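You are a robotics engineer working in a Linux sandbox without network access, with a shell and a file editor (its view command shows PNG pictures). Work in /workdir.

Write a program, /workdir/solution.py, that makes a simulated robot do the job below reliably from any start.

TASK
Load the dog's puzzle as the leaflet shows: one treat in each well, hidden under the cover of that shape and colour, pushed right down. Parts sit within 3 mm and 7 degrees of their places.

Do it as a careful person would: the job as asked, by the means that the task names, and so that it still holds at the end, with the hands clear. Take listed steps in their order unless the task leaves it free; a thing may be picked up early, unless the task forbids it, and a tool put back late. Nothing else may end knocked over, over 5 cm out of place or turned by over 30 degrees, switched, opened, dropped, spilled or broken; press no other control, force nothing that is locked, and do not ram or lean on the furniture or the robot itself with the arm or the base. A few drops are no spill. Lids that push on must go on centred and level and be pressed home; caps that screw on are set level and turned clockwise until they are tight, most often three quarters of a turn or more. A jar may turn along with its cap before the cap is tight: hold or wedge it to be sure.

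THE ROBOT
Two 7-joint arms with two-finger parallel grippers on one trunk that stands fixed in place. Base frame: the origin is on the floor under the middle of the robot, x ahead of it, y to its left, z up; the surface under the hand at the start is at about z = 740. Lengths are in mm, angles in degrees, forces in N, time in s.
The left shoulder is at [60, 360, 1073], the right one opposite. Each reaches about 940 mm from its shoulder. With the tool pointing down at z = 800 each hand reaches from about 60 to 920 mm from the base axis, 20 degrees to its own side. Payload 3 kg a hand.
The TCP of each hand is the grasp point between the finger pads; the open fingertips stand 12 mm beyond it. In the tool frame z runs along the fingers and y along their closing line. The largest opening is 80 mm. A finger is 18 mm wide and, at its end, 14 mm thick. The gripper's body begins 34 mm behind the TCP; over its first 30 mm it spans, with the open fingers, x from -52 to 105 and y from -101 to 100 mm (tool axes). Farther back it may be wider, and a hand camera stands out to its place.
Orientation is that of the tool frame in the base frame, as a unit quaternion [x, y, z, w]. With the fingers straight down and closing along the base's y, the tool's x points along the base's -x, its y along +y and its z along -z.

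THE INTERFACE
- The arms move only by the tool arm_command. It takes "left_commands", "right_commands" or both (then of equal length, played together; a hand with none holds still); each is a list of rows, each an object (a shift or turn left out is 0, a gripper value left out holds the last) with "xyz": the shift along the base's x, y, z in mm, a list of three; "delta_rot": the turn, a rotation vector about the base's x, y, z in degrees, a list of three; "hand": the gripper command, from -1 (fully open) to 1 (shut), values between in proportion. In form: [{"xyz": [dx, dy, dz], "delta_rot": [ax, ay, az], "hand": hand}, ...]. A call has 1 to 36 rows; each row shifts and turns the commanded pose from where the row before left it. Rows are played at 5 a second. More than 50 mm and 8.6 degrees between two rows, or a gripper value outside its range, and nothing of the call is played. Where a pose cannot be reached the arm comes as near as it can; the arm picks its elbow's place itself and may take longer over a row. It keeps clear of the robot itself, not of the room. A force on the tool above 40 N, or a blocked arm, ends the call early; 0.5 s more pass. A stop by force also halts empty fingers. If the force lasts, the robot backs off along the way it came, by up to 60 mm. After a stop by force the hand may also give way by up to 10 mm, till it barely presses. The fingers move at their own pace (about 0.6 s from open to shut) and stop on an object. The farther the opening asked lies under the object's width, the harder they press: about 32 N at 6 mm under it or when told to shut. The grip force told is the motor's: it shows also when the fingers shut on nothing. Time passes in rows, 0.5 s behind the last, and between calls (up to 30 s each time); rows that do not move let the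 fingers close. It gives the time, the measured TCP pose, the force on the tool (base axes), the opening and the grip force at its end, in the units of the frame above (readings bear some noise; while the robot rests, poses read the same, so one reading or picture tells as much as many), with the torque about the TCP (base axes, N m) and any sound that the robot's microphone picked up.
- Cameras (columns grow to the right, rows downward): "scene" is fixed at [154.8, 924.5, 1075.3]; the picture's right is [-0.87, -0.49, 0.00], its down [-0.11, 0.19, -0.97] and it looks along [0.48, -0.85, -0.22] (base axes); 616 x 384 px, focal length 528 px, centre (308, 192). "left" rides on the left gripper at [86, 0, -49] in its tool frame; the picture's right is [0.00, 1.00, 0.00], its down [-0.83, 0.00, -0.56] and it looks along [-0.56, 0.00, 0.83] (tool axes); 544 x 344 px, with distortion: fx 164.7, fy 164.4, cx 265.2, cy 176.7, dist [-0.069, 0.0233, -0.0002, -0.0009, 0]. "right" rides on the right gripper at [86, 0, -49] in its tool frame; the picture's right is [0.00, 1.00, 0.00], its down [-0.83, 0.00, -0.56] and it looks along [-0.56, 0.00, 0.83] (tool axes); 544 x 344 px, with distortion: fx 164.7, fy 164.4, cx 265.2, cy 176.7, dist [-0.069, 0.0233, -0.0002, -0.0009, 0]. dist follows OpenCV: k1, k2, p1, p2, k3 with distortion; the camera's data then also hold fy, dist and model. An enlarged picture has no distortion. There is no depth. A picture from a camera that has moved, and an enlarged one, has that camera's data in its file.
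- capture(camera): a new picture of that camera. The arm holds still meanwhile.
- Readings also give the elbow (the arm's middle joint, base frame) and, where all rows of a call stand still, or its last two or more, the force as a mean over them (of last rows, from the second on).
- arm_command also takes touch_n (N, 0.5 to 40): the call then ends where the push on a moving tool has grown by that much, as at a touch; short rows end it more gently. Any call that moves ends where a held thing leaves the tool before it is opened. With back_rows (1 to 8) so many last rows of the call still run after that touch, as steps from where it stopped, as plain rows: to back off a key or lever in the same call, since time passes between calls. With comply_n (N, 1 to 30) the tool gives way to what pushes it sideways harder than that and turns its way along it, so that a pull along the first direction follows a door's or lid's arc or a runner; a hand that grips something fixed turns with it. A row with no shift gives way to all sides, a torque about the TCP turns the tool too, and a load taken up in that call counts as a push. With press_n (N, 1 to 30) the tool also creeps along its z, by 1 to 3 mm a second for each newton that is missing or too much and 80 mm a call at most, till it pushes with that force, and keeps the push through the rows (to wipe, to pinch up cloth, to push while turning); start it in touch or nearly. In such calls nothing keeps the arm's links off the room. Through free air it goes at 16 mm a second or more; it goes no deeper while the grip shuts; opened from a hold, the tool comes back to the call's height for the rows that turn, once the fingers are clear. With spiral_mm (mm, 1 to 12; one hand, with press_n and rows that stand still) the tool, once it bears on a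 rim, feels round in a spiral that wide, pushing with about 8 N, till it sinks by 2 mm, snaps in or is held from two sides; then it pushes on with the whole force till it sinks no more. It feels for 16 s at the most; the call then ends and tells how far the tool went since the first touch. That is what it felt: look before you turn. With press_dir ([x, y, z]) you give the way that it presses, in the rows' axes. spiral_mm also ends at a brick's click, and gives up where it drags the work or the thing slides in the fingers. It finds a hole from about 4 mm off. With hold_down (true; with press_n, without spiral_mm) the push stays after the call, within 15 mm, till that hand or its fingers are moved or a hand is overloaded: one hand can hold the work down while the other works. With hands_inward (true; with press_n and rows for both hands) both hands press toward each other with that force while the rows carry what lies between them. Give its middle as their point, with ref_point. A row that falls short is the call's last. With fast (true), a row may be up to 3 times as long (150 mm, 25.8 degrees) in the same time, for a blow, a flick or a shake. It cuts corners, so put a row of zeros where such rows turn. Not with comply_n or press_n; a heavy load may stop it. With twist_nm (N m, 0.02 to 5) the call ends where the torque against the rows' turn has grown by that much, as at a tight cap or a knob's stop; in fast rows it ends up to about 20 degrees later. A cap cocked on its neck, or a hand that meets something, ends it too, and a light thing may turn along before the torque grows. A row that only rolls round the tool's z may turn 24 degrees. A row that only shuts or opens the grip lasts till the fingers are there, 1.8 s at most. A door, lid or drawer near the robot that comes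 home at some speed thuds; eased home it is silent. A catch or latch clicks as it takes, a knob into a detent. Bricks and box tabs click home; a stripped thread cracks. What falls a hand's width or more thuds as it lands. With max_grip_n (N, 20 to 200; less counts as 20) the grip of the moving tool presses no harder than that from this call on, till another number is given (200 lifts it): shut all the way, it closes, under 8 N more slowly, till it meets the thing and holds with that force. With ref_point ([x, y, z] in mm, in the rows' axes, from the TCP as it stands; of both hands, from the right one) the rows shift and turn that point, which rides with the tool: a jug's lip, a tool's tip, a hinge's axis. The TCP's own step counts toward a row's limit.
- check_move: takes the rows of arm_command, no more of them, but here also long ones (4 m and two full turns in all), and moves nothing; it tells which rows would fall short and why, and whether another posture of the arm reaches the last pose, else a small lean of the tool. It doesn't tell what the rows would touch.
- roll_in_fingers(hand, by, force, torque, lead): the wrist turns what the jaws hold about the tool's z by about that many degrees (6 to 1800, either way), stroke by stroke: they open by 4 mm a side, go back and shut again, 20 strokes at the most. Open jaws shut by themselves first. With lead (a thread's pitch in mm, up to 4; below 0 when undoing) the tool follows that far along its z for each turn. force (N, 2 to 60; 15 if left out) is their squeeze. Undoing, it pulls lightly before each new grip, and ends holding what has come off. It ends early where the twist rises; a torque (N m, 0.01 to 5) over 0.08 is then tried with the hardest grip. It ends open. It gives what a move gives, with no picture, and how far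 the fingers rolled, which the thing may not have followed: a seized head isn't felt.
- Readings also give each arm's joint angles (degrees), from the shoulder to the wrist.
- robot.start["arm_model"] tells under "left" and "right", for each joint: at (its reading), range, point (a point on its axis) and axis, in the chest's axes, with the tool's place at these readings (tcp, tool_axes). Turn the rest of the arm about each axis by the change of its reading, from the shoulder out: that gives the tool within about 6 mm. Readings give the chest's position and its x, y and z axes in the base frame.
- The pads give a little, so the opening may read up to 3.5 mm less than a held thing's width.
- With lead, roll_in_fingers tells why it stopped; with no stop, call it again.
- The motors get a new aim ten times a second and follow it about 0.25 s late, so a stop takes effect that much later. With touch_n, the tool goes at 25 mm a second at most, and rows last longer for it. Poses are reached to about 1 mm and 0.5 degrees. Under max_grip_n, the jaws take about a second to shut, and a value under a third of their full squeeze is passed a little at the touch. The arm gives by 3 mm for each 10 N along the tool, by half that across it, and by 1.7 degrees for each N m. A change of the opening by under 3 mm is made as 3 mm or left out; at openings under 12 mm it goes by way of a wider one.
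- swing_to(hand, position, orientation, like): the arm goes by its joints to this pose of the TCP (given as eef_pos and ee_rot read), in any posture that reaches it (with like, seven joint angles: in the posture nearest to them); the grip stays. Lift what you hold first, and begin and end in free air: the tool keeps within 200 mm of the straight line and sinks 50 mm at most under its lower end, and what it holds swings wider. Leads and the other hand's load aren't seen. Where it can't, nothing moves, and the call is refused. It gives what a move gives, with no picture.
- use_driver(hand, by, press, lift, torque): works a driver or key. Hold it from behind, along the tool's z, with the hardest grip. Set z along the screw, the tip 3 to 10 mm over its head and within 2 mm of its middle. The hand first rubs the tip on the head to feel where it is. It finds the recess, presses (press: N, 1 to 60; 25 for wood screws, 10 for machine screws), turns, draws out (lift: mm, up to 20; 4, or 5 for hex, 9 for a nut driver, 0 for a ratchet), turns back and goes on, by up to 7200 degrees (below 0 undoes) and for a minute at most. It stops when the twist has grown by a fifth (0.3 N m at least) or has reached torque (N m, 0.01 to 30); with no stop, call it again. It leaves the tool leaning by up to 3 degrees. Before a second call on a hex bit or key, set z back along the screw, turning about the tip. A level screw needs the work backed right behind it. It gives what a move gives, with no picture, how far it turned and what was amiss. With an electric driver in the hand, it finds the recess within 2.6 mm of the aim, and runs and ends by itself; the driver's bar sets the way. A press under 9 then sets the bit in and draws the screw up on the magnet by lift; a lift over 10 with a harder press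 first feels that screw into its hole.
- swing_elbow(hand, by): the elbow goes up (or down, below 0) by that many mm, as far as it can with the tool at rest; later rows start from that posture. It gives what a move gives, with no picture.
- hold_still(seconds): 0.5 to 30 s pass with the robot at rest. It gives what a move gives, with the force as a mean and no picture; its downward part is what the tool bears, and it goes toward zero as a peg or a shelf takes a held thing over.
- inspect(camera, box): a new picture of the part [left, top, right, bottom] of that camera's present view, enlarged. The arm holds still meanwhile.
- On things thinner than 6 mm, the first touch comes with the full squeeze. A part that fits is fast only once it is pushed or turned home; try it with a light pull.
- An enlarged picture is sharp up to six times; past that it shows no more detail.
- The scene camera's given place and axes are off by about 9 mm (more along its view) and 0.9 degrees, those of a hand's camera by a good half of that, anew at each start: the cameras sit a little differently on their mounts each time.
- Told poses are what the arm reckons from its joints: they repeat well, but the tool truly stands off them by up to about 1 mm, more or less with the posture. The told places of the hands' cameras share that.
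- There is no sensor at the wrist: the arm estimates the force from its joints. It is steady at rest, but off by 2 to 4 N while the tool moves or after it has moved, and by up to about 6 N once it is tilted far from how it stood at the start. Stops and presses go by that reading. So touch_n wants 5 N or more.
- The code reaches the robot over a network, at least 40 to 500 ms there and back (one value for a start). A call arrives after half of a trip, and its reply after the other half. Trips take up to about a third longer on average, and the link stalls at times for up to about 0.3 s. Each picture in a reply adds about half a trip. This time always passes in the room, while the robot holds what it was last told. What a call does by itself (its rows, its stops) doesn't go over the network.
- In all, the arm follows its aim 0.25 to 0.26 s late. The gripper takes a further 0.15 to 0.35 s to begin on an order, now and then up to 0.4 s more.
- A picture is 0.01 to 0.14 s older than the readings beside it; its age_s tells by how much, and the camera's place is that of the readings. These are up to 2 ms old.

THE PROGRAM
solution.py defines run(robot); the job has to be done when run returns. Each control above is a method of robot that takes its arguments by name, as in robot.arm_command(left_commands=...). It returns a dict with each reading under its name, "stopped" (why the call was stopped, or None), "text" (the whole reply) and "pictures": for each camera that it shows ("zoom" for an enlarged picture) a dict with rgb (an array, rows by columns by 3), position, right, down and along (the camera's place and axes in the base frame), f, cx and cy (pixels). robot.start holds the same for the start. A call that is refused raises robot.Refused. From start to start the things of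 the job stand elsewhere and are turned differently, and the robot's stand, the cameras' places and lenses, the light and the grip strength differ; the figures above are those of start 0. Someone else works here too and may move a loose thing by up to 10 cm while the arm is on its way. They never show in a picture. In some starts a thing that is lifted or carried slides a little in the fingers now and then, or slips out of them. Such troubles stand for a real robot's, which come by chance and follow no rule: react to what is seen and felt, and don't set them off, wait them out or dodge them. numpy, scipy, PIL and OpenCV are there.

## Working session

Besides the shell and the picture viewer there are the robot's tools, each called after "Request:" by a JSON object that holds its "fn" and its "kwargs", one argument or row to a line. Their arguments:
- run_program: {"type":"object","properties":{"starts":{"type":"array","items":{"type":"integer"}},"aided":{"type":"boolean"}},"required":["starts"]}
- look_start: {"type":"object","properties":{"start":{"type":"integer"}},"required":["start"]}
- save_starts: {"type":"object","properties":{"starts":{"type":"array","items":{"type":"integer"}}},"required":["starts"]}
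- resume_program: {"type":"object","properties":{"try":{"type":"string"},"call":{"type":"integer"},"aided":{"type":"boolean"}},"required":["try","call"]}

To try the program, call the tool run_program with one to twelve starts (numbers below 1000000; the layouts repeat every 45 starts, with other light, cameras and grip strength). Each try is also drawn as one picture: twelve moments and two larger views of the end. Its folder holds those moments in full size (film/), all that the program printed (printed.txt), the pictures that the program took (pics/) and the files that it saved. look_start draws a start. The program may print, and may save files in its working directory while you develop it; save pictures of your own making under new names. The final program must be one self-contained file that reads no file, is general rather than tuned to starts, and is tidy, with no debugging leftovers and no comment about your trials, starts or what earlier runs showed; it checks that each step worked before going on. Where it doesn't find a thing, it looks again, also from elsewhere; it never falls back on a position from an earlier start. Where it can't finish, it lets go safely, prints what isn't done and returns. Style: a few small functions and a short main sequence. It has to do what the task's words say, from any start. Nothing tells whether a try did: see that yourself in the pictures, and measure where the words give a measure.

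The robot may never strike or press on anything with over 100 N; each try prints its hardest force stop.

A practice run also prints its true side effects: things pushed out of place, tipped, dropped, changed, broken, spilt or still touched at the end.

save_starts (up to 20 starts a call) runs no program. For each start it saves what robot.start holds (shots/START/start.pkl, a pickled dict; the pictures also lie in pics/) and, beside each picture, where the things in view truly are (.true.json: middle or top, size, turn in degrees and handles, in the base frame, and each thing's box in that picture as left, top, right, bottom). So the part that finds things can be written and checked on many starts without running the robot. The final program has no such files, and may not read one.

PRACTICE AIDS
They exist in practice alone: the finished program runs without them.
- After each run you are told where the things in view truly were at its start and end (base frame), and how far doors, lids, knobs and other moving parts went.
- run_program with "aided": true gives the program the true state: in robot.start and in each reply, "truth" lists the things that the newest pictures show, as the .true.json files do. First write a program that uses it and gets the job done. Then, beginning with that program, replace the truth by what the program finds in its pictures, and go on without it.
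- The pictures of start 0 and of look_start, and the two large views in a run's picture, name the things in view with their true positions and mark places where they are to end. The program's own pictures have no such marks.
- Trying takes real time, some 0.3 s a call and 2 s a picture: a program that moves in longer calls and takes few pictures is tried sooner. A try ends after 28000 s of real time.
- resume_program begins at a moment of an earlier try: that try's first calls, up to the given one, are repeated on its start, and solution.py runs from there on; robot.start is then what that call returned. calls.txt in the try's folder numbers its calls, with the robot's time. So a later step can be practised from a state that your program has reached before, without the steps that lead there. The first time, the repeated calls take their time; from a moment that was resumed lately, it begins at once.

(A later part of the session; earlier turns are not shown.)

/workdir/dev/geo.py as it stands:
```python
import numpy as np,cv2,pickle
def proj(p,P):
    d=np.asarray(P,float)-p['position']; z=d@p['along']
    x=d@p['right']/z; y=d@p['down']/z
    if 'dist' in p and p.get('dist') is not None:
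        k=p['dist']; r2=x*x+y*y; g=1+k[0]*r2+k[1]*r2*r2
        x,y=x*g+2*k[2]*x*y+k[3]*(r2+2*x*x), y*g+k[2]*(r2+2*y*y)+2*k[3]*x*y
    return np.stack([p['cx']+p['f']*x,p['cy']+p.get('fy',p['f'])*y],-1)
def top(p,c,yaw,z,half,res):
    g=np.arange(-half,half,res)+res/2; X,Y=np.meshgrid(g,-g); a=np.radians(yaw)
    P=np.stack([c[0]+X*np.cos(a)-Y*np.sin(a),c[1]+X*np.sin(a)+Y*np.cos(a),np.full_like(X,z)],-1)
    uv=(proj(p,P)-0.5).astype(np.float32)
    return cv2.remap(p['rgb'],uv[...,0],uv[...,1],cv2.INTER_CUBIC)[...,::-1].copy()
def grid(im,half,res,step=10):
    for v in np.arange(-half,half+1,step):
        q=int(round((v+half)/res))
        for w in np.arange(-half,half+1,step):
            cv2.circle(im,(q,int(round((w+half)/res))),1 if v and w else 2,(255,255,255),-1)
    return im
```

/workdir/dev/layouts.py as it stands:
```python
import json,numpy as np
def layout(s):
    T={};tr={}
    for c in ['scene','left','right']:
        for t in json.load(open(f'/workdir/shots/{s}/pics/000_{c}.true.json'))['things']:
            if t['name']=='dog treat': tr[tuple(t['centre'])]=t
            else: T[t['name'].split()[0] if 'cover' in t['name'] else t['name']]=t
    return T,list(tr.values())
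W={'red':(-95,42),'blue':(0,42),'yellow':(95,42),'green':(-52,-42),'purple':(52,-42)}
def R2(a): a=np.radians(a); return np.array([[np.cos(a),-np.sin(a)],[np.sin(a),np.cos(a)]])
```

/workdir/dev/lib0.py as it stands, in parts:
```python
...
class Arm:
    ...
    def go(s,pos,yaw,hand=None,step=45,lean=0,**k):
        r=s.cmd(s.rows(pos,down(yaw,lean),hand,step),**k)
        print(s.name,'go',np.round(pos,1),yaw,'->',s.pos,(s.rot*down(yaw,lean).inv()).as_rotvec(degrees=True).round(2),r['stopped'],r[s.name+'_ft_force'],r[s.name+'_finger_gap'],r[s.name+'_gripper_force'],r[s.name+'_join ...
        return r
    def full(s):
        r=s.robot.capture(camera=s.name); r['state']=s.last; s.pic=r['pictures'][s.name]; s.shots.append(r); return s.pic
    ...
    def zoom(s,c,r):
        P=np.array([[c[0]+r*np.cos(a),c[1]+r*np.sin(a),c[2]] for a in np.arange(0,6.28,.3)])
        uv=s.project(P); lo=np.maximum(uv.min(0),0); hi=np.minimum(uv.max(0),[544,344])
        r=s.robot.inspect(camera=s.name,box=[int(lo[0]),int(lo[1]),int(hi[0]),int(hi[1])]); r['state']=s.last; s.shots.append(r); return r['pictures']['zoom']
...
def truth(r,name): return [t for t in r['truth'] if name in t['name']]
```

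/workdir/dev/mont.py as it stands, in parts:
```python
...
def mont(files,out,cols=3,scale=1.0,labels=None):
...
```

View /workdir/dev/m.png

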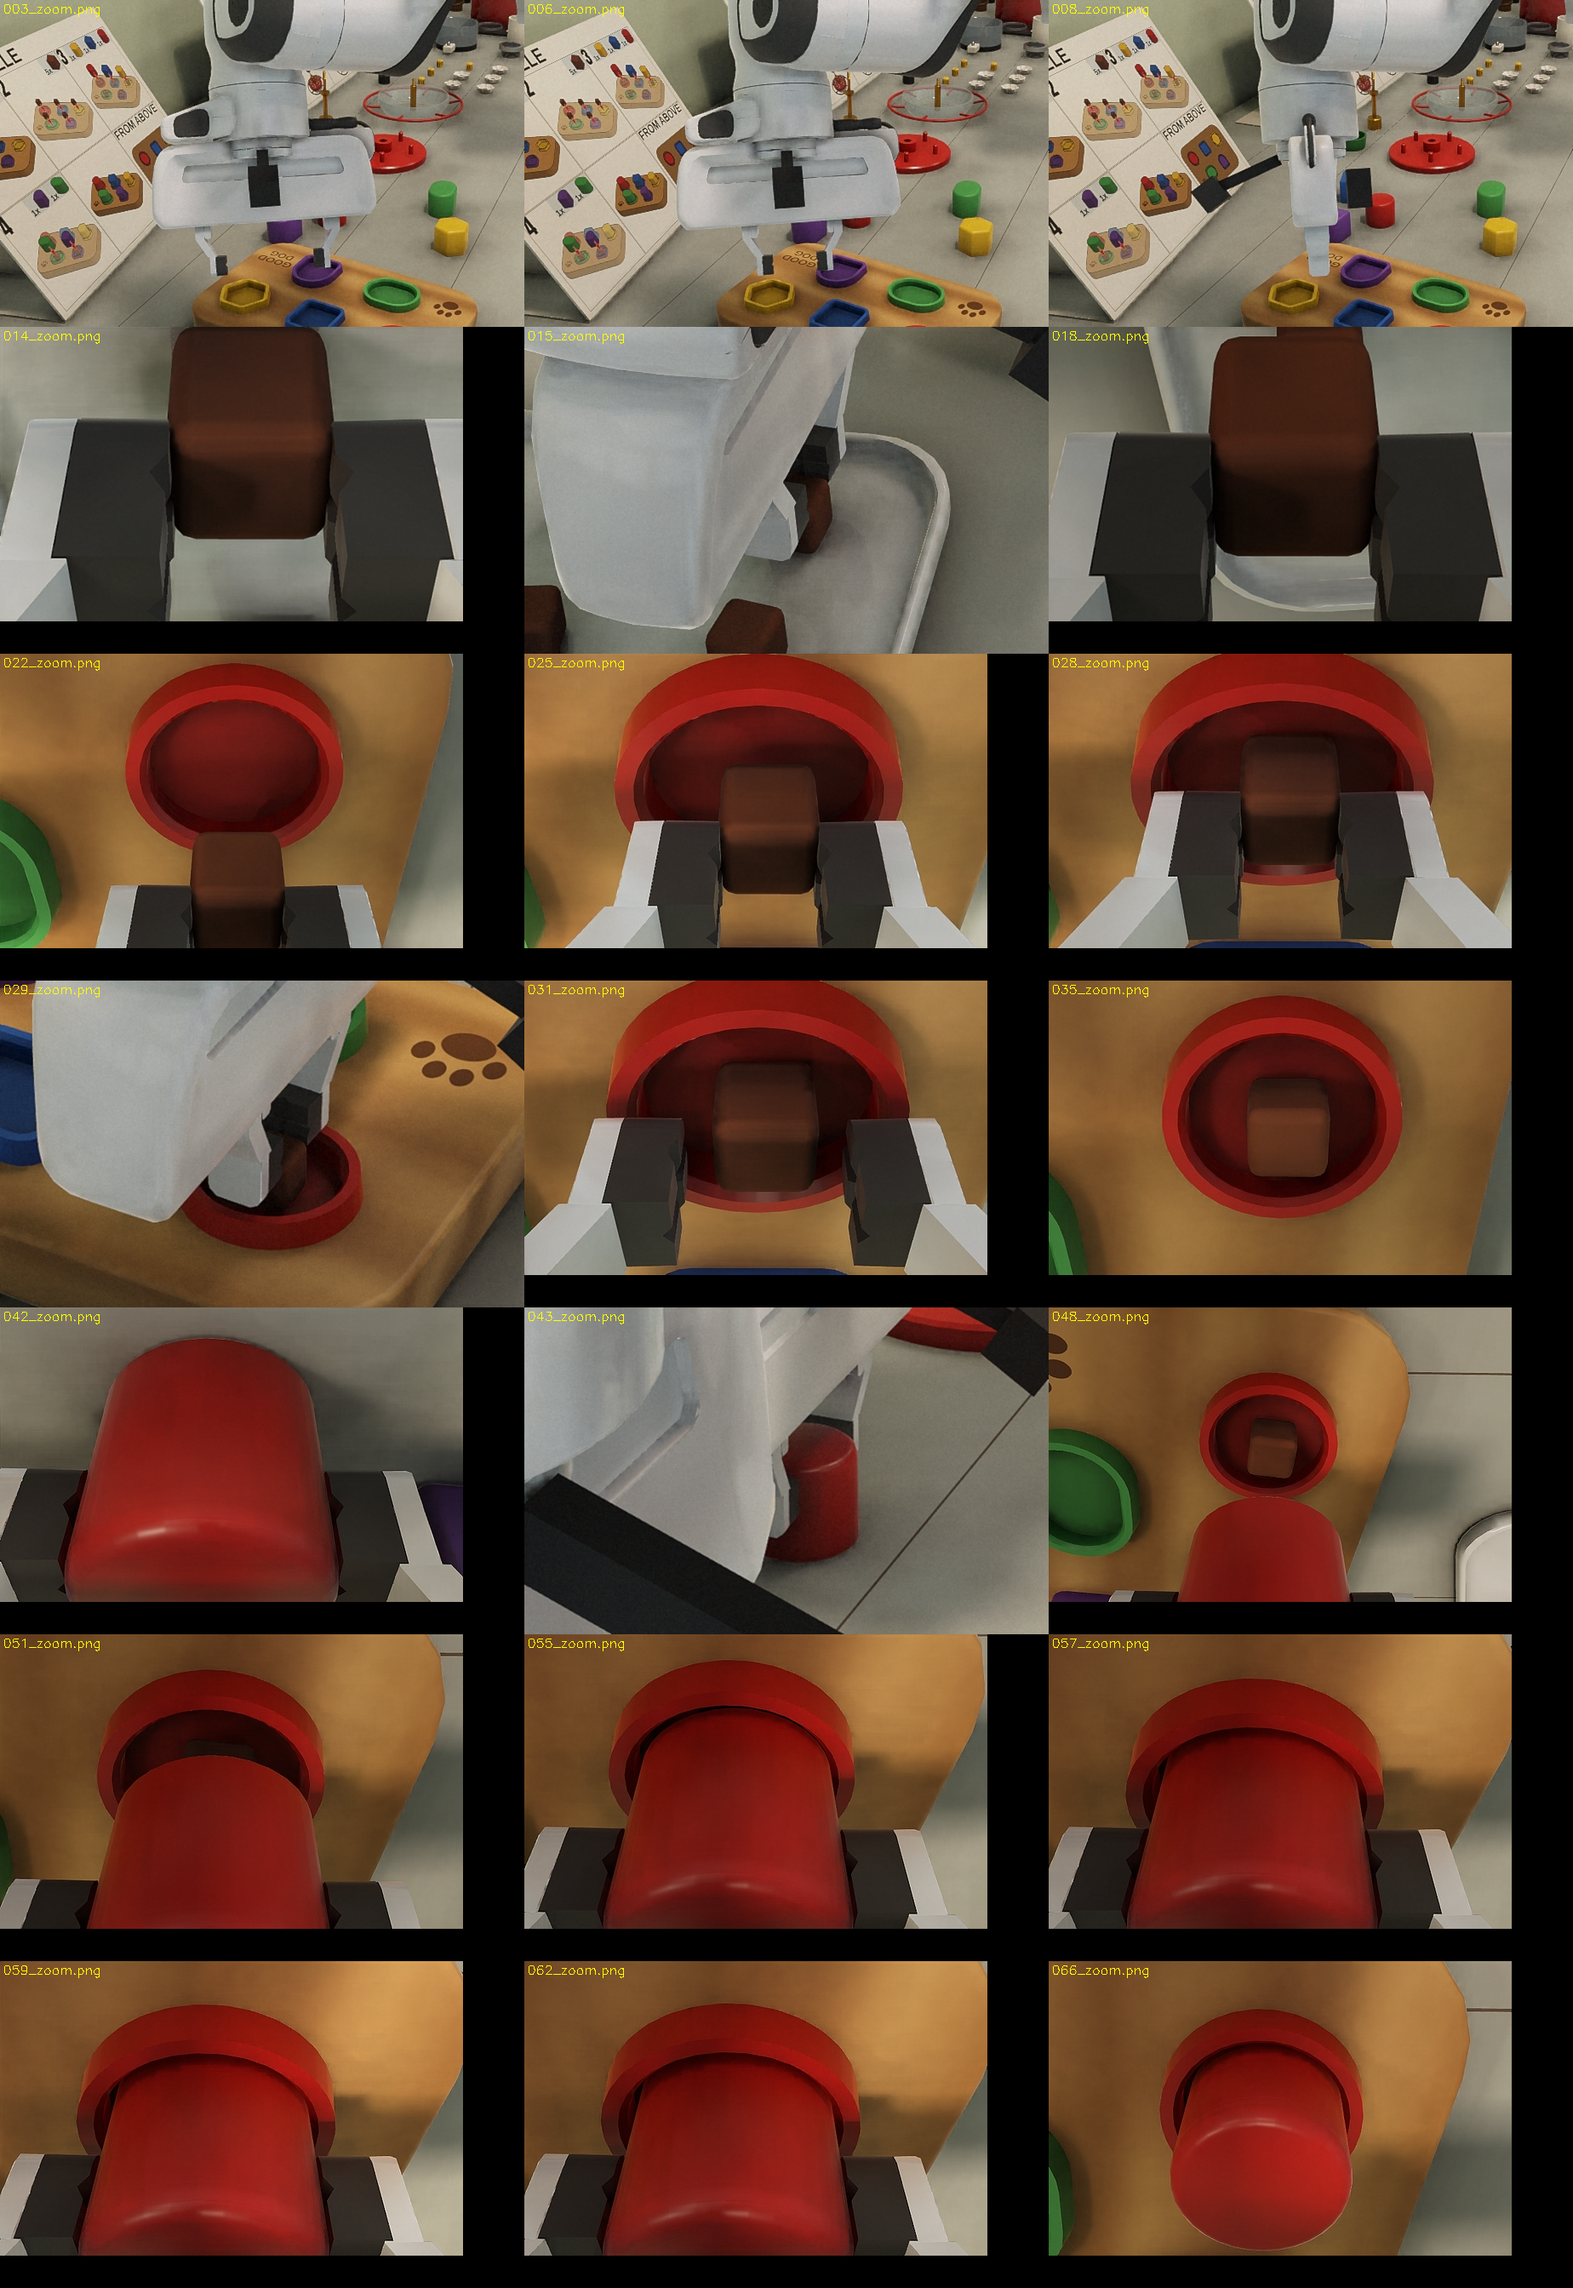

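```bash
cd /workdir; python3 - <<'E'
import sys; sys.path.insert(0,'dev')
from geo import *; from mont import mont
from scipy.spatial.transform import Rotation as Rot
L,R,S=pickle.load(open('runs/007_start3/shots.pkl','rb'))
ims=[]
for r,ax in [(S[1],1),(S[2],0)]:
    st=r['state']; Rt=Rot.from_quat(st['left_ee_rot']).as_matrix(); T=np.array(st['left_eef_pos']); p=r['pictures']['zoom']
    g=np.arange(-130,130,.33); h=np.arange(-210,40,.33); A,B=np.meshgrid(g,h)
    P=T+A[...,None]*Rt[:,ax]+B[...,None]*Rt[:,2]
    uv=(proj(p,P)-.5).astype(np.float32); im=cv2.remap(p['rgb'],uv[...,0],uv[...,1],cv2.INTER_CUBIC)[...,::-1].copy()
    for a in range(-120,121,20):
        for b in range(-200,40,20): cv2.circle(im,(int((a+130)/.33),int((b+210)/.33)),4 if a==0==b else 2,(0,255,0) if a%100 and b%100 else (255,0,255),-1)
    ims.append(im)
mont(ims,'dev/m.png',2)
E
```

```text
(no output)
```

View /workdir/dev/m.png

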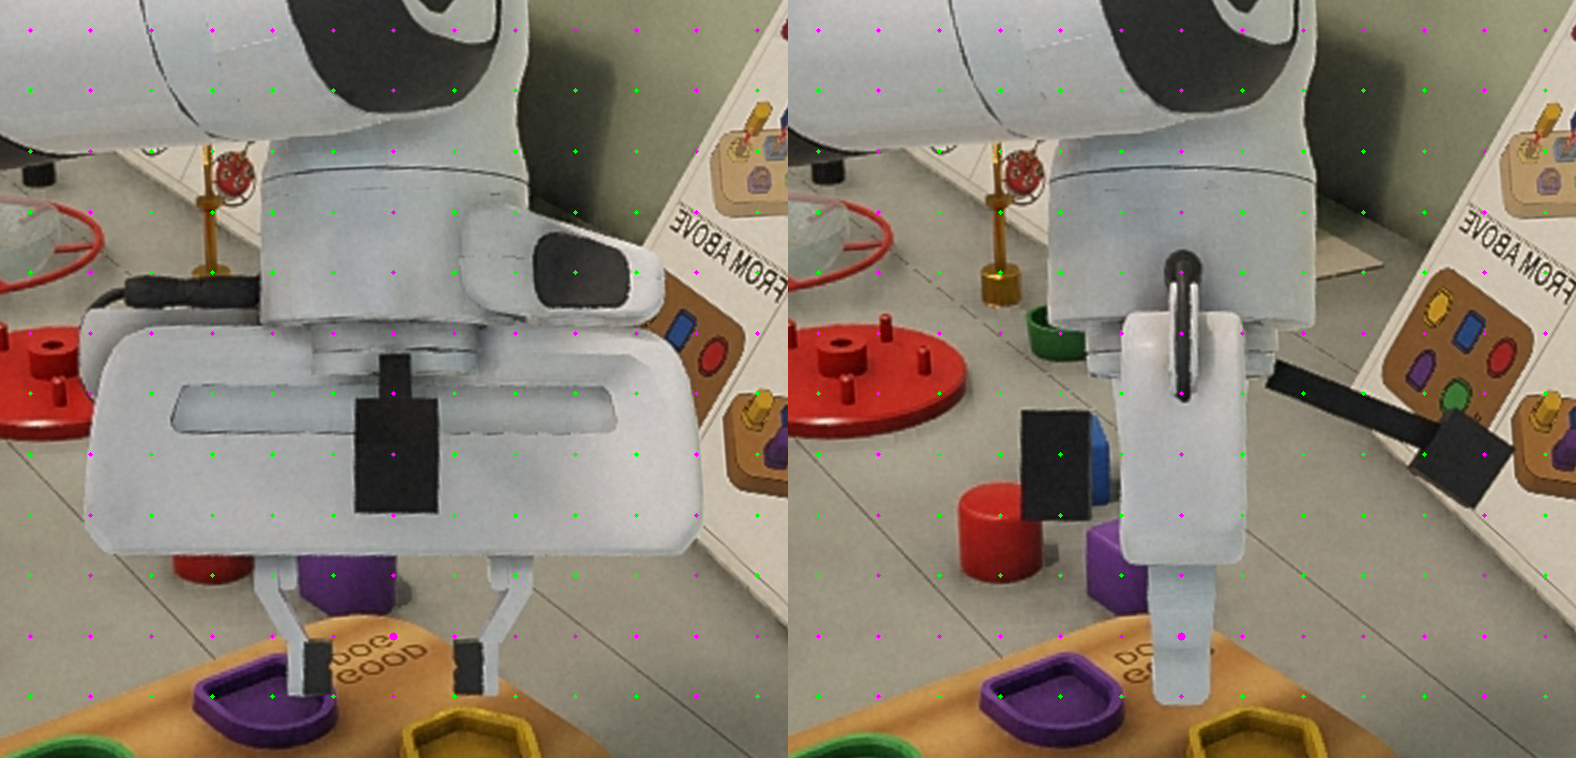

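```bash
cd /workdir; python3 - <<'E'
import sys; sys.path.insert(0,'dev')
from layouts import *
n=np.linalg.norm; o=[]
for s in range(40):
    T,tr=layout(s); f=np.array(T['feeder']['centre'][:2]); rod=f+[145,-85]
    C={k:np.array(T[k]['centre'][:2]) for k in W}; b=T['puzzle board']
    def db(c):
        q=np.abs(R2(-b['yaw'])@(c-b['centre'][:2]))-[150,95]; return n(np.maximum(q,0))
    P=np.array([t['centre'][:2] for t in tr]); D=n(P[:,None]-P,axis=2)+np.eye(5)*999
    o.append(f"{s}: rod {min(n(c-rod) for c in C.values()):.0f} feeder {min(n(c-f) for c in C.values()):.0f} board {min(db(c) for c in C.values()):.0f} tt {D.min():.0f} blue{C['blue'].astype(int)} f{f.astype(int)}")
for i in range(0,40,2): print(o[i],' || ',o[i+1])
E
cat dev/lib0.py > solution.py; cat >> solution.py <<'E'
def run(robot):
    L=Arm(robot,'left'); R=Arm(robot,'right')
    b=truth(robot.start,'puzzle board')[0]; c=np.array(b['centre'])
    for A,O,sg in [(L,R,1),(R,L,-1)]:
        O.go([380,-sg*520,1050],0)
        y=230 if sg>0 else -130
        for p in [(560,y,1050),(560,y-45,1050),(560,y+45,1050),(530,y,1010)]:
            A.go(p,0); A.full()
        if sg>0:
            for p,yaw in [((c[0]+20,c[1],950),0),((c[0],c[1]+20,950),70),((c[0],c[1]-20,950),-70)]:
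                A.go(p,yaw); A.full(); A.zoom([*c[:2],775],135)
            A.go([500,300,1000],0)
            for t in truth(robot.start,'dog treat')[:2]:
                p=np.array(t['centre']); A.go([p[0],p[1],840],0,hand=0); A.full(); A.zoom(p,40)
            A.go([500,300,1000],0)
        else:
            for p,yaw in [((c[0]-40,c[1]-60,950),0),((c[0]-40,c[1]-100,950),70),((c[0]-60,c[1]-100,950),140)]:
                A.go(p,yaw); A.full(); A.zoom([*c[:2],775],135)
            A.go([500,-100,950],0)
            for k in ['red round','blue','yellow','green','purple']:
                t=truth(robot.start,k)[0]; p=np.array(t['centre'])
                A.go([min(p[0]-10,700),p[1],860],0); A.full(); A.zoom(p,50)
    pickle.dump((L.shots,R.shots),open('shots.pkl','wb'))
E
```

```text
0: rod 270 feeder 148 board 62 tt 52 blue[726  18] f[ 670 -305]  ||  1: rod 249 feeder 193 board 86 tt 52 blue[854 -26] f[ 720 -355]
2: rod 257 feeder 151 board 75 tt 51 blue[722 -57] f[ 620 -355]  ||  3: rod 291 feeder 200 board 49 tt 52 blue[ 725 -213] f[ 670 -405]
4: rod 273 feeder 159 board 92 tt 51 blue[851 -54] f[ 720 -305]  ||  5: rod 323 feeder 162 board 46 tt 52 blue[752 -70] f[ 670 -355]
6: rod 258 feeder 186 board 97 tt 52 blue[ 844 -183] f[ 720 -355]  ||  7: rod 276 feeder 178 board 83 tt 51 blue[682 -93] f[ 620 -355]
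8: rod 268 feeder 179 board 101 tt 53 blue[ 780 -224] f[ 670 -405]  ||  9: rod 306 feeder 195 board 74 tt 51 blue[862  51] f[ 720 -255]
10: rod 232 feeder 129 board 59 tt 52 blue[ 697 -136] f[ 620 -405]  ||  11: rod 304 feeder 198 board 105 tt 52 blue[779   3] f[ 720 -305]
12: rod 256 feeder 173 board 149 tt 52 blue[745 -82] f[ 620 -355]  ||  13: rod 296 feeder 189 board 76 tt 51 blue[767 -68] f[ 620 -355]
14: rod 237 feeder 155 board 73 tt 52 blue[846 -82] f[ 620 -305]  ||  15: rod 369 feeder 236 board 52 tt 52 blue[707 -26] f[ 620 -305]
16: rod 245 feeder 145 board 62 tt 52 blue[ 859 -117] f[ 720 -305]  ||  17: rod 295 feeder 235 board 80 tt 52 blue[ 830 -147] f[ 720 -355]
18: rod 219 feeder 128 board 70 tt 52 blue[ 781 -161] f[ 670 -405]  ||  19: rod 297 feeder 172 board 95 tt 52 blue[ 766 -184] f[ 620 -405]
20: rod 252 feeder 220 board 107 tt 51 blue[756 -62] f[ 670 -305]  ||  21: rod 298 feeder 172 board 70 tt 52 blue[829  16] f[ 720 -255]
22: rod 253 feeder 152 board 72 tt 52 blue[ 741 -105] f[ 670 -455]  ||  23: rod 292 feeder 184 board 84 tt 52 blue[824   5] f[ 720 -305]
24: rod 257 feeder 158 board 53 tt 52 blue[ 739 -145] f[ 670 -305]  ||  25: rod 307 feeder 232 board 108 tt 52 blue[813 -66] f[ 620 -405]
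26: rod 240 feeder 169 board 83 tt 51 blue[760 -64] f[ 620 -305]  ||  27: rod 274 feeder 190 board 86 tt 51 blue[ 673 -180] f[ 620 -455]
28: rod 262 feeder 174 board 82 tt 52 blue[730 -70] f[ 620 -305]  ||  29: rod 317 feeder 161 board 80 tt 51 blue[721 191] f[ 620 -305]
30: rod 244 feeder 146 board 86 tt 51 blue[909  93] f[ 620 -205]  ||  31: rod 320 feeder 198 board 69 tt 51 blue[873 -39] f[ 670 -305]
32: rod 252 feeder 123 board 72 tt 52 blue[755 -72] f[ 620 -305]  ||  33: rod 274 feeder 135 board 83 tt 52 blue[ 710 -104] f[ 620 -305]
34: rod 246 feeder 213 board 125 tt 52 blue[875 -23] f[ 620 -305]  ||  35: rod 278 feeder 144 board 118 tt 52 blue[ 715 -224] f[ 620 -455]
36: rod 299 feeder 205 board 93 tt 52 blue[708 -90] f[ 670 -355]  ||  37: rod 248 feeder 199 board 132 tt 52 blue[ 806 -245] f[ 620 -405]
38: rod 205 feeder 172 board 46 tt 52 blue[785 -67] f[ 720 -405]  ||  39: rod 251 feeder 121 board 83 tt 52 blue[ 783 -241] f[ 670 -405]
```

Request:
{"fn": "run_program", "kwargs": {
  "starts": [1,5,9,10,14,15,20,25,30,34,35,38],
  "aided": true
}}

```text
start 1: the program ran to its end; ended at 58 s after 60 calls; force stops 0; side effects: none; picture: runs/008_start1/film.png
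truly, at the start (base frame, mm): puzzle board middle [688.0, 156.0, 759.0], turned -1.0 degrees; dog treat middle [662.0, 396.0, 753.0], turned -97.0 degrees; red round cover middle [834.0, -193.0, 759.0], turned -139.0 degrees; dog treat middle [664.0, 344.0, 753.0], turned -94.0 degrees; blue square cover middle [854.0, -26.0, 759.0], turned 88.0 degrees; dog treat middle [727.0, 399.0, 753.0], turned -80.0 degrees; yellow hexagonal cover middle [613.0, -51.0, 759.0], turned 82.0 degrees; dog treat middle [729.0, 347.0, 753.0], turned -86.0 degrees; green oval cover middle [626.0, -187.0, 759.0], turned -121.0 degrees; dog treat middle [793.0, 375.0, 753.0], turned -97.0 degrees; purple arched cover middle [699.0, -34.0, 759.0], turned -154.0 degrees; feeder cover middle [720.0, -355.0, 754.0], turned -90.0 degrees; treat plate middle [728.0, 373.0, 746.0], turned -88.0 degrees; ant moat middle [865.0, -345.0, 753.0], turned -90.0 degrees; hanger rod middle [865.0, -440.0, 795.0], turned 90.0 degrees; puzzle leaflet middle [1026.0, 91.0, 873.0], turned -96.0 degrees
truly, at the end (base frame, mm): puzzle board middle [688.0, 156.0, 759.0], turned -1.0 degrees; dog treat middle [662.0, 396.0, 753.0], turned -97.0 degrees; red round cover middle [834.0, -193.0, 759.0], turned -139.0 degrees; dog treat middle [664.0, 344.0, 753.0], turned -94.0 degrees; blue square cover middle [854.0, -26.0, 759.0], turned 88.0 degrees; dog treat middle [727.0, 399.0, 753.0], turned -80.0 degrees; yellow hexagonal cover middle [613.0, -51.0, 759.0], turned 82.0 degrees; dog treat middle [729.0, 347.0, 753.0], turned -86.0 degrees; green oval cover middle [626.0, -187.0, 759.0], turned -121.0 degrees; dog treat middle [793.0, 375.0, 753.0], turned -97.0 degrees; purple arched cover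 middle [699.0, -34.0, 759.0], turned -154.0 degrees; feeder cover middle [720.0, -355.0, 754.0], turned -90.0 degrees; puzzle leaflet middle [1026.0, 91.0, 873.0], turned -96.0 degrees; ant moat middle [865.0, -345.0, 753.0], turned -90.0 degrees; treat plate middle [728.0, 373.0, 746.0], turned -88.0 degrees
 48.3, 6.2]
left go [662. 396. 840.] 0 -> [662.1 396.4 840.4] [0.11 0.34 0.11] None [-0.2, -0.9, -0.4] 39.9 0.0 [-7.4, 28.8, 4.0, 115.4, -3.4, 36.3, -1.1]
left go [664. 344. 840.] 0 -> [663.4 344.6 840.1] [-0.34 -0.11  0.11] None [1.1, -0.9, -0.3] 39.9 0.0 [-3.5, 28.8, 5.0, 115.6, -3.4, 35.6, 3.7]
left go [ 500  300 1000] 0 -> [499.7 300.3 999. ] [ 0.   -0.34 -0.34] None [0.6, -1.4, -0.9] 39.9 0.1 [-0.8, -12.4, 8.5, 143.9, 2.4, 48.1, 5.6]
left go [ 380  520 1050] 0 -> [ 380.1  519.4 1050.7] [0.23 0.   0.11] None [-0.8, 1.7, 0.5] 39.9 0.1 [-14.8, -33.6, -11.1, 153.7, -7.3, 59.5, -20.3]
right go [ 560 -130 1050] 0 -> [ 559.9 -132.1 1050.2] [-0.23  0.23 -0.11] None [0.4, -1.4, -1.1] 80.2 0.2 [10.0, 1.7, 14.6, 119.7, -0.7, 59.0, 25.1]
right go [ 560 -175 1050] 0 -> [ 560.1 -173.  1050.5] [ 0.   -0.23  0.  ] None [2.5, -1.4, 1.0] 80.2 0.1 [7.9, -1.2, 12.5, 123.1, 0.2, 57.9, 20.3]
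right go [ 560  -85 1050] 0 -> [ 560.1  -86.1 1049.9] [ 0.23  0.23 -0.23] None [1.0, 0.2, 0.5] 80.2 0.0 [12.4, 5.2, 16.6, 115.5, -1.4, 59.6, 29.9]
right go [ 530 -130 1010] 0 -> [ 530.  -129.1 1009.9] [-0.34 -0.11  0.34] None [1.9, 0.5, 1.7] 80.2 0.1 [10.9, 0.1, 15.4, 128.0, -0.4, 52.0, 26.1]
right go [648.  96. 950.] 0 -> [647.5  95.5 950.5] [0.11 0.34 0.  ] None [1.2, 0.0, 1.7] 80.2 0.0 [26.7, 43.7, 15.9, 72.9, -11.8, 65.2, 43.4]
right go [648.  56. 950.] 70 -> [649.6  56.6 949. ] [ 0.38 -0.15 -0.11] None [1.0, 1.9, 1.1] 80.2 0.0 [15.0, 40.8, 27.1, 81.4, -19.4, 62.1, -24.5]
right go [628.  56. 950.] 140 -> [627.1  56.  949.9] [-0.11  0.04  0.38] None [1.3, 0.3, 1.8] 80.2 0.0 [6.4, 40.8, 38.8, 86.6, -27.7, 62.4, -89.1]
right go [ 500 -100  950] 0 -> [ 500.1 -100.3  949.6] [-0.23  0.23 -0.46] None [1.3, 0.3, 0.0] 80.2 0.0 [5.2, 4.1, 25.3, 133.5, -2.7, 43.1, 33.0]
right go [ 700. -193.  860.] 0 -> [ 698.6 -193.8  861.2] [ 0.23 -0.11 -0.11] None [1.3, 0.0, 1.2] 80.2 0.0 [0.8, 35.4, 15.2, 101.7, -12.2, 44.5, 22.2]
right go [700. -26. 860.] 0 -> [700.7 -27.3 858.4] [0.11 0.11 0.34] None [1.1, -1.3, 1.8] 80.2 0.1 [14.5, 46.3, 16.6, 83.1, -14.9, 52.8, 35.0]
right go [603. -51. 860.] 0 -> [603.1 -49.5 860.8] [-0.11  0.23 -0.23] None [1.6, -0.5, 1.8] 80.2 0.0 [12.7, 30.9, 18.0, 110.0, -13.9, 41.5, 39.0]
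right go [ 616. -187.  860.] 0 -> [ 615.6 -188.   860.3] [-0.11 -0.46 -0.  ] None [0.6, 1.4, 1.9] 80.2 0.0 [-0.6, 24.6, 17.7, 120.7, -12.8, 36.0, 25.9]
right go [689. -34. 860.] 0 -> [688.7 -34.5 859.6] [0.23 0.11 0.  ] None [1.0, -0.2, 1.2] 80.2 0.1 [13.8, 43.7, 16.8, 87.6, -14.6, 50.9, 35.4]

start 5: the program ran to its end; ended at 70 s after 60 calls; force stops 0; side effects: none; picture: runs/008_start5/film.png
truly, at the start (base frame, mm): puzzle board middle [664.0, 169.0, 759.0], turned -8.0 degrees; dog treat middle [629.0, 452.0, 753.0], turned -102.0 degrees; red round cover middle [575.0, -224.0, 759.0], turned 163.0 degrees; dog treat middle [627.0, 400.0, 753.0], turned -98.0 degrees; blue square cover middle [752.0, -70.0, 759.0], turned 104.0 degrees; dog treat middle [694.0, 450.0, 753.0], turned -84.0 degrees; yellow hexagonal cover middle [681.0, -55.0, 759.0], turned -30.0 degrees; dog treat middle [692.0, 398.0, 753.0], turned -90.0 degrees; green oval cover middle [435.0, -100.0, 759.0], turned 82.0 degrees; dog treat middle [758.0, 422.0, 753.0], turned -101.0 degrees; purple arched cover middle [816.0, 11.0, 759.0], turned -168.0 degrees; feeder cover middle [670.0, -355.0, 754.0], turned -90.0 degrees; ant moat middle [815.0, -345.0, 753.0], turned -90.0 degrees; hanger rod middle [815.0, -440.0, 795.0], turned 90.0 degrees; nectar dish middle [690.0, -580.0, 774.0], turned -90.0 degrees; treat plate middle [693.0, 424.0, 746.0], turned -92.0 degrees
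truly, at the end (base frame, mm): puzzle board middle [664.0, 169.0, 759.0], turned -8.0 degrees; dog treat middle [629.0, 452.0, 753.0], turned -102.0 degrees; red round cover middle [575.0, -224.0, 759.0], turned 163.0 degrees; dog treat middle [627.0, 400.0, 753.0], turned -98.0 degrees; blue square cover middle [752.0, -70.0, 759.0], turned 104.0 degrees; dog treat middle [694.0, 450.0, 753.0], turned -84.0 degrees; yellow hexagonal cover middle [681.0, -55.0, 759.0], turned -30.0 degrees; dog treat middle [692.0, 398.0, 753.0], turned -90.0 degrees; green oval cover middle [435.0, -100.0, 759.0], turned 82.0 degrees; dog treat middle [758.0, 422.0, 753.0], turned -101.0 degrees; purple arched cover middle [816.0, 11.0, 759.0], turned -168.0 degrees; puzzle leaflet middle [976.0, 247.0, 873.0], turned -89.0 degrees; feeder cover middle [670.0, -355.0, 754.0], turned -90.0 degrees; ant moat middle [815.0, -345.0, 753.0], turned -90.0 degrees; treat plate middle [693.0, 424.0, 746.0], turned -92.0 degrees
left go [629. 452. 840.] 0 -> [630.  451.6 840.5] [-0.23  0.34  0.23] None [-1.6, -0.1, 2.1] 39.9 0.1 [-8.0, 25.4, -1.1, 121.1, 1.1, 33.8, -9.7]
left go [627. 400. 840.] 0 -> [625.8 399.7 838.9] [ 0.34 -0.23 -0.11] None [0.2, 0.6, 1.3] 39.9 0.1 [-3.5, 24.2, -0.5, 123.7, -0.1, 31.8, -4.0]
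left go [ 500  300 1000] 0 -> [ 499.7  300.4 1000.7] [-0.11 -0.34 -0.  ] None [-1.1, 0.5, -1.0] 39.9 0.0 [3.4, -12.5, 4.3, 143.9, 1.3, 48.3, 6.7]
left go [ 380  520 1050] 0 -> [ 380.1  520.3 1049.4] [-0.46  0.11 -0.23] None [-0.5, -1.0, -0.3] 39.9 0.0 [-11.4, -33.7, -14.7, 153.4, -8.9, 60.0, -19.5]
right go [ 560 -130 1050] 0 -> [ 559.2 -131.5 1050.9] [ 0.    0.   -0.11] None [1.1, 0.0, -1.1] 80.2 0.0 [9.4, 1.4, 15.3, 120.0, -0.4, 58.6, 25.0]
right go [ 560 -175 1050] 0 -> [ 560.2 -172.4 1050.2] [ 0.    0.   -0.11] None [1.7, -0.6, -0.9] 80.2 0.1 [7.3, -1.1, 13.2, 123.0, 0.3, 58.0, 20.4]
right go [ 560  -85 1050] 0 -> [ 560.   -87.6 1049. ] [-0.    0.    0.34] None [-0.4, -0.9, -0.1] 80.2 0.2 [11.8, 5.1, 17.2, 115.8, -1.7, 59.4, 29.4]
right go [ 530 -130 1010] 0 -> [ 529.7 -127.3 1010.2] [0. 0. 0.] None [0.6, -1.5, 0.3] 80.2 0.1 [10.3, 0.1, 16.1, 127.9, -0.1, 52.0, 26.4]
right go [624. 109. 950.] 0 -> [624.5 108.  950.5] [-0.23  0.23 -0.11] None [0.6, 1.2, -0.7] 80.2 0.0 [27.4, 41.6, 17.0, 76.7, -12.6, 63.8, 46.1]
right go [624.  69. 950.] 70 -> [622.8  69.6 949.8] [0.25 0.04 0.21] None [0.4, 0.7, -2.9] 80.2 0.1 [15.1, 38.5, 28.6, 85.7, -19.6, 60.8, -22.2]
right go [604.  69. 950.] 140 -> [604.8  68.9 949.6] [-0.15 -0.07  0.01] None [1.8, -0.2, -1.6] 80.2 0.1 [5.3, 40.1, 41.8, 89.5, -29.4, 61.9, -85.4]
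right go [ 500 -100  950] 0 -> [ 499.7 -100.5  948.9] [ 0.34 -0.34 -0.46] None [2.7, 0.3, -1.1] 80.2 0.1 [3.8, 3.8, 26.7, 134.3, -2.4, 41.9, 32.6]
right go [ 565. -224.  860.] 0 -> [ 565.4 -223.7  860.9] [-0.34  0.11  0.11] None [-1.2, 1.2, -0.2] 80.2 0.2 [-3.2, 16.9, 17.6, 132.6, -10.1, 31.8, 22.2]
right go [700. -70. 860.] 0 -> [699.5 -70.5 859.3] [-0.11  0.46 -0.  ] None [0.8, -0.4, -1.4] 80.2 0.0 [10.0, 43.1, 17.6, 89.0, -15.3, 50.8, 32.8]
right go [671. -55. 860.] 0 -> [671.1 -55.4 860.2] [-0.11 -0.57  0.11] None [2.9, 0.3, -1.0] 80.2 0.4 [11.2, 39.3, 17.7, 95.7, -15.8, 47.0, 35.8]
right go [ 425. -100.  860.] 0 -> [425.3 -99.7 859.7] [ 0.34 -0.34  0.11] None [2.7, -0.4, -0.8] 80.2 0.0 [9.6, 7.5, 24.8, 147.7, -7.2, 25.3, 40.6]
right go [700.  11. 860.] 0 -> [699.5  10.2 859.7] [-0.34  0.8  -0.  ] None [0.5, 1.6, 0.5] 80.2 0.1 [17.3, 50.3, 17.8, 75.8, -16.1, 57.2, 37.9]

start 9: the program ran to its end; ended at 84 s after 60 calls; force stops 0; side effects: none; picture: runs/008_start9/film.png
truly, at the start (base frame, mm): puzzle board middle [572.0, 262.0, 759.0], turned -5.0 degrees; dog treat middle [585.0, 518.0, 753.0], turned -76.0 degrees; red round cover middle [739.0, -61.0, 759.0], turned 168.0 degrees; dog treat middle [606.0, 471.0, 753.0], turned -73.0 degrees; blue square cover middle [862.0, 51.0, 759.0], turned 143.0 degrees; dog treat middle [645.0, 544.0, 753.0], turned -59.0 degrees; yellow hexagonal cover middle [642.0, 85.0, 759.0], turned -161.0 degrees; dog treat middle [666.0, 497.0, 753.0], turned -64.0 degrees; green oval cover middle [663.0, -37.0, 759.0], turned -148.0 degrees; dog treat middle [715.0, 547.0, 753.0], turned -76.0 degrees; purple arched cover middle [763.0, 100.0, 759.0], turned -112.0 degrees; feeder cover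 middle [720.0, -255.0, 754.0], turned -90.0 degrees; ant moat middle [865.0, -245.0, 753.0], turned -90.0 degrees; hanger rod middle [865.0, -340.0, 795.0], turned 90.0 degrees; nectar dish middle [740.0, -480.0, 774.0], turned -90.0 degrees; treat plate middle [655.0, 521.0, 746.0], turned -66.0 degrees
truly, at the end (base frame, mm): puzzle board middle [572.0, 262.0, 759.0], turned -5.0 degrees; dog treat middle [585.0, 518.0, 753.0], turned -76.0 degrees; red round cover middle [739.0, -61.0, 759.0], turned 168.0 degrees; dog treat middle [606.0, 471.0, 753.0], turned -73.0 degrees; blue square cover middle [862.0, 51.0, 759.0], turned 143.0 degrees; dog treat middle [645.0, 544.0, 753.0], turned -59.0 degrees; yellow hexagonal cover middle [642.0, 85.0, 759.0], turned -161.0 degrees; dog treat middle [666.0, 497.0, 753.0], turned -64.0 degrees; green oval cover middle [663.0, -37.0, 759.0], turned -148.0 degrees; dog treat middle [715.0, 547.0, 753.0], turned -76.0 degrees; purple arched cover middle [763.0, 100.0, 759.0], turned -112.0 degrees; feeder cover middle [720.0, -255.0, 754.0], turned -90.0 degrees; puzzle leaflet middle [1038.0, 281.0, 873.0], turned -87.0 degrees; ant moat middle [865.0, -245.0, 753.0], turned -90.0 degrees; treat plate middle [655.0, 521.0, 746.0], turned -66.0 degrees
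9, 48.1, 6.4]
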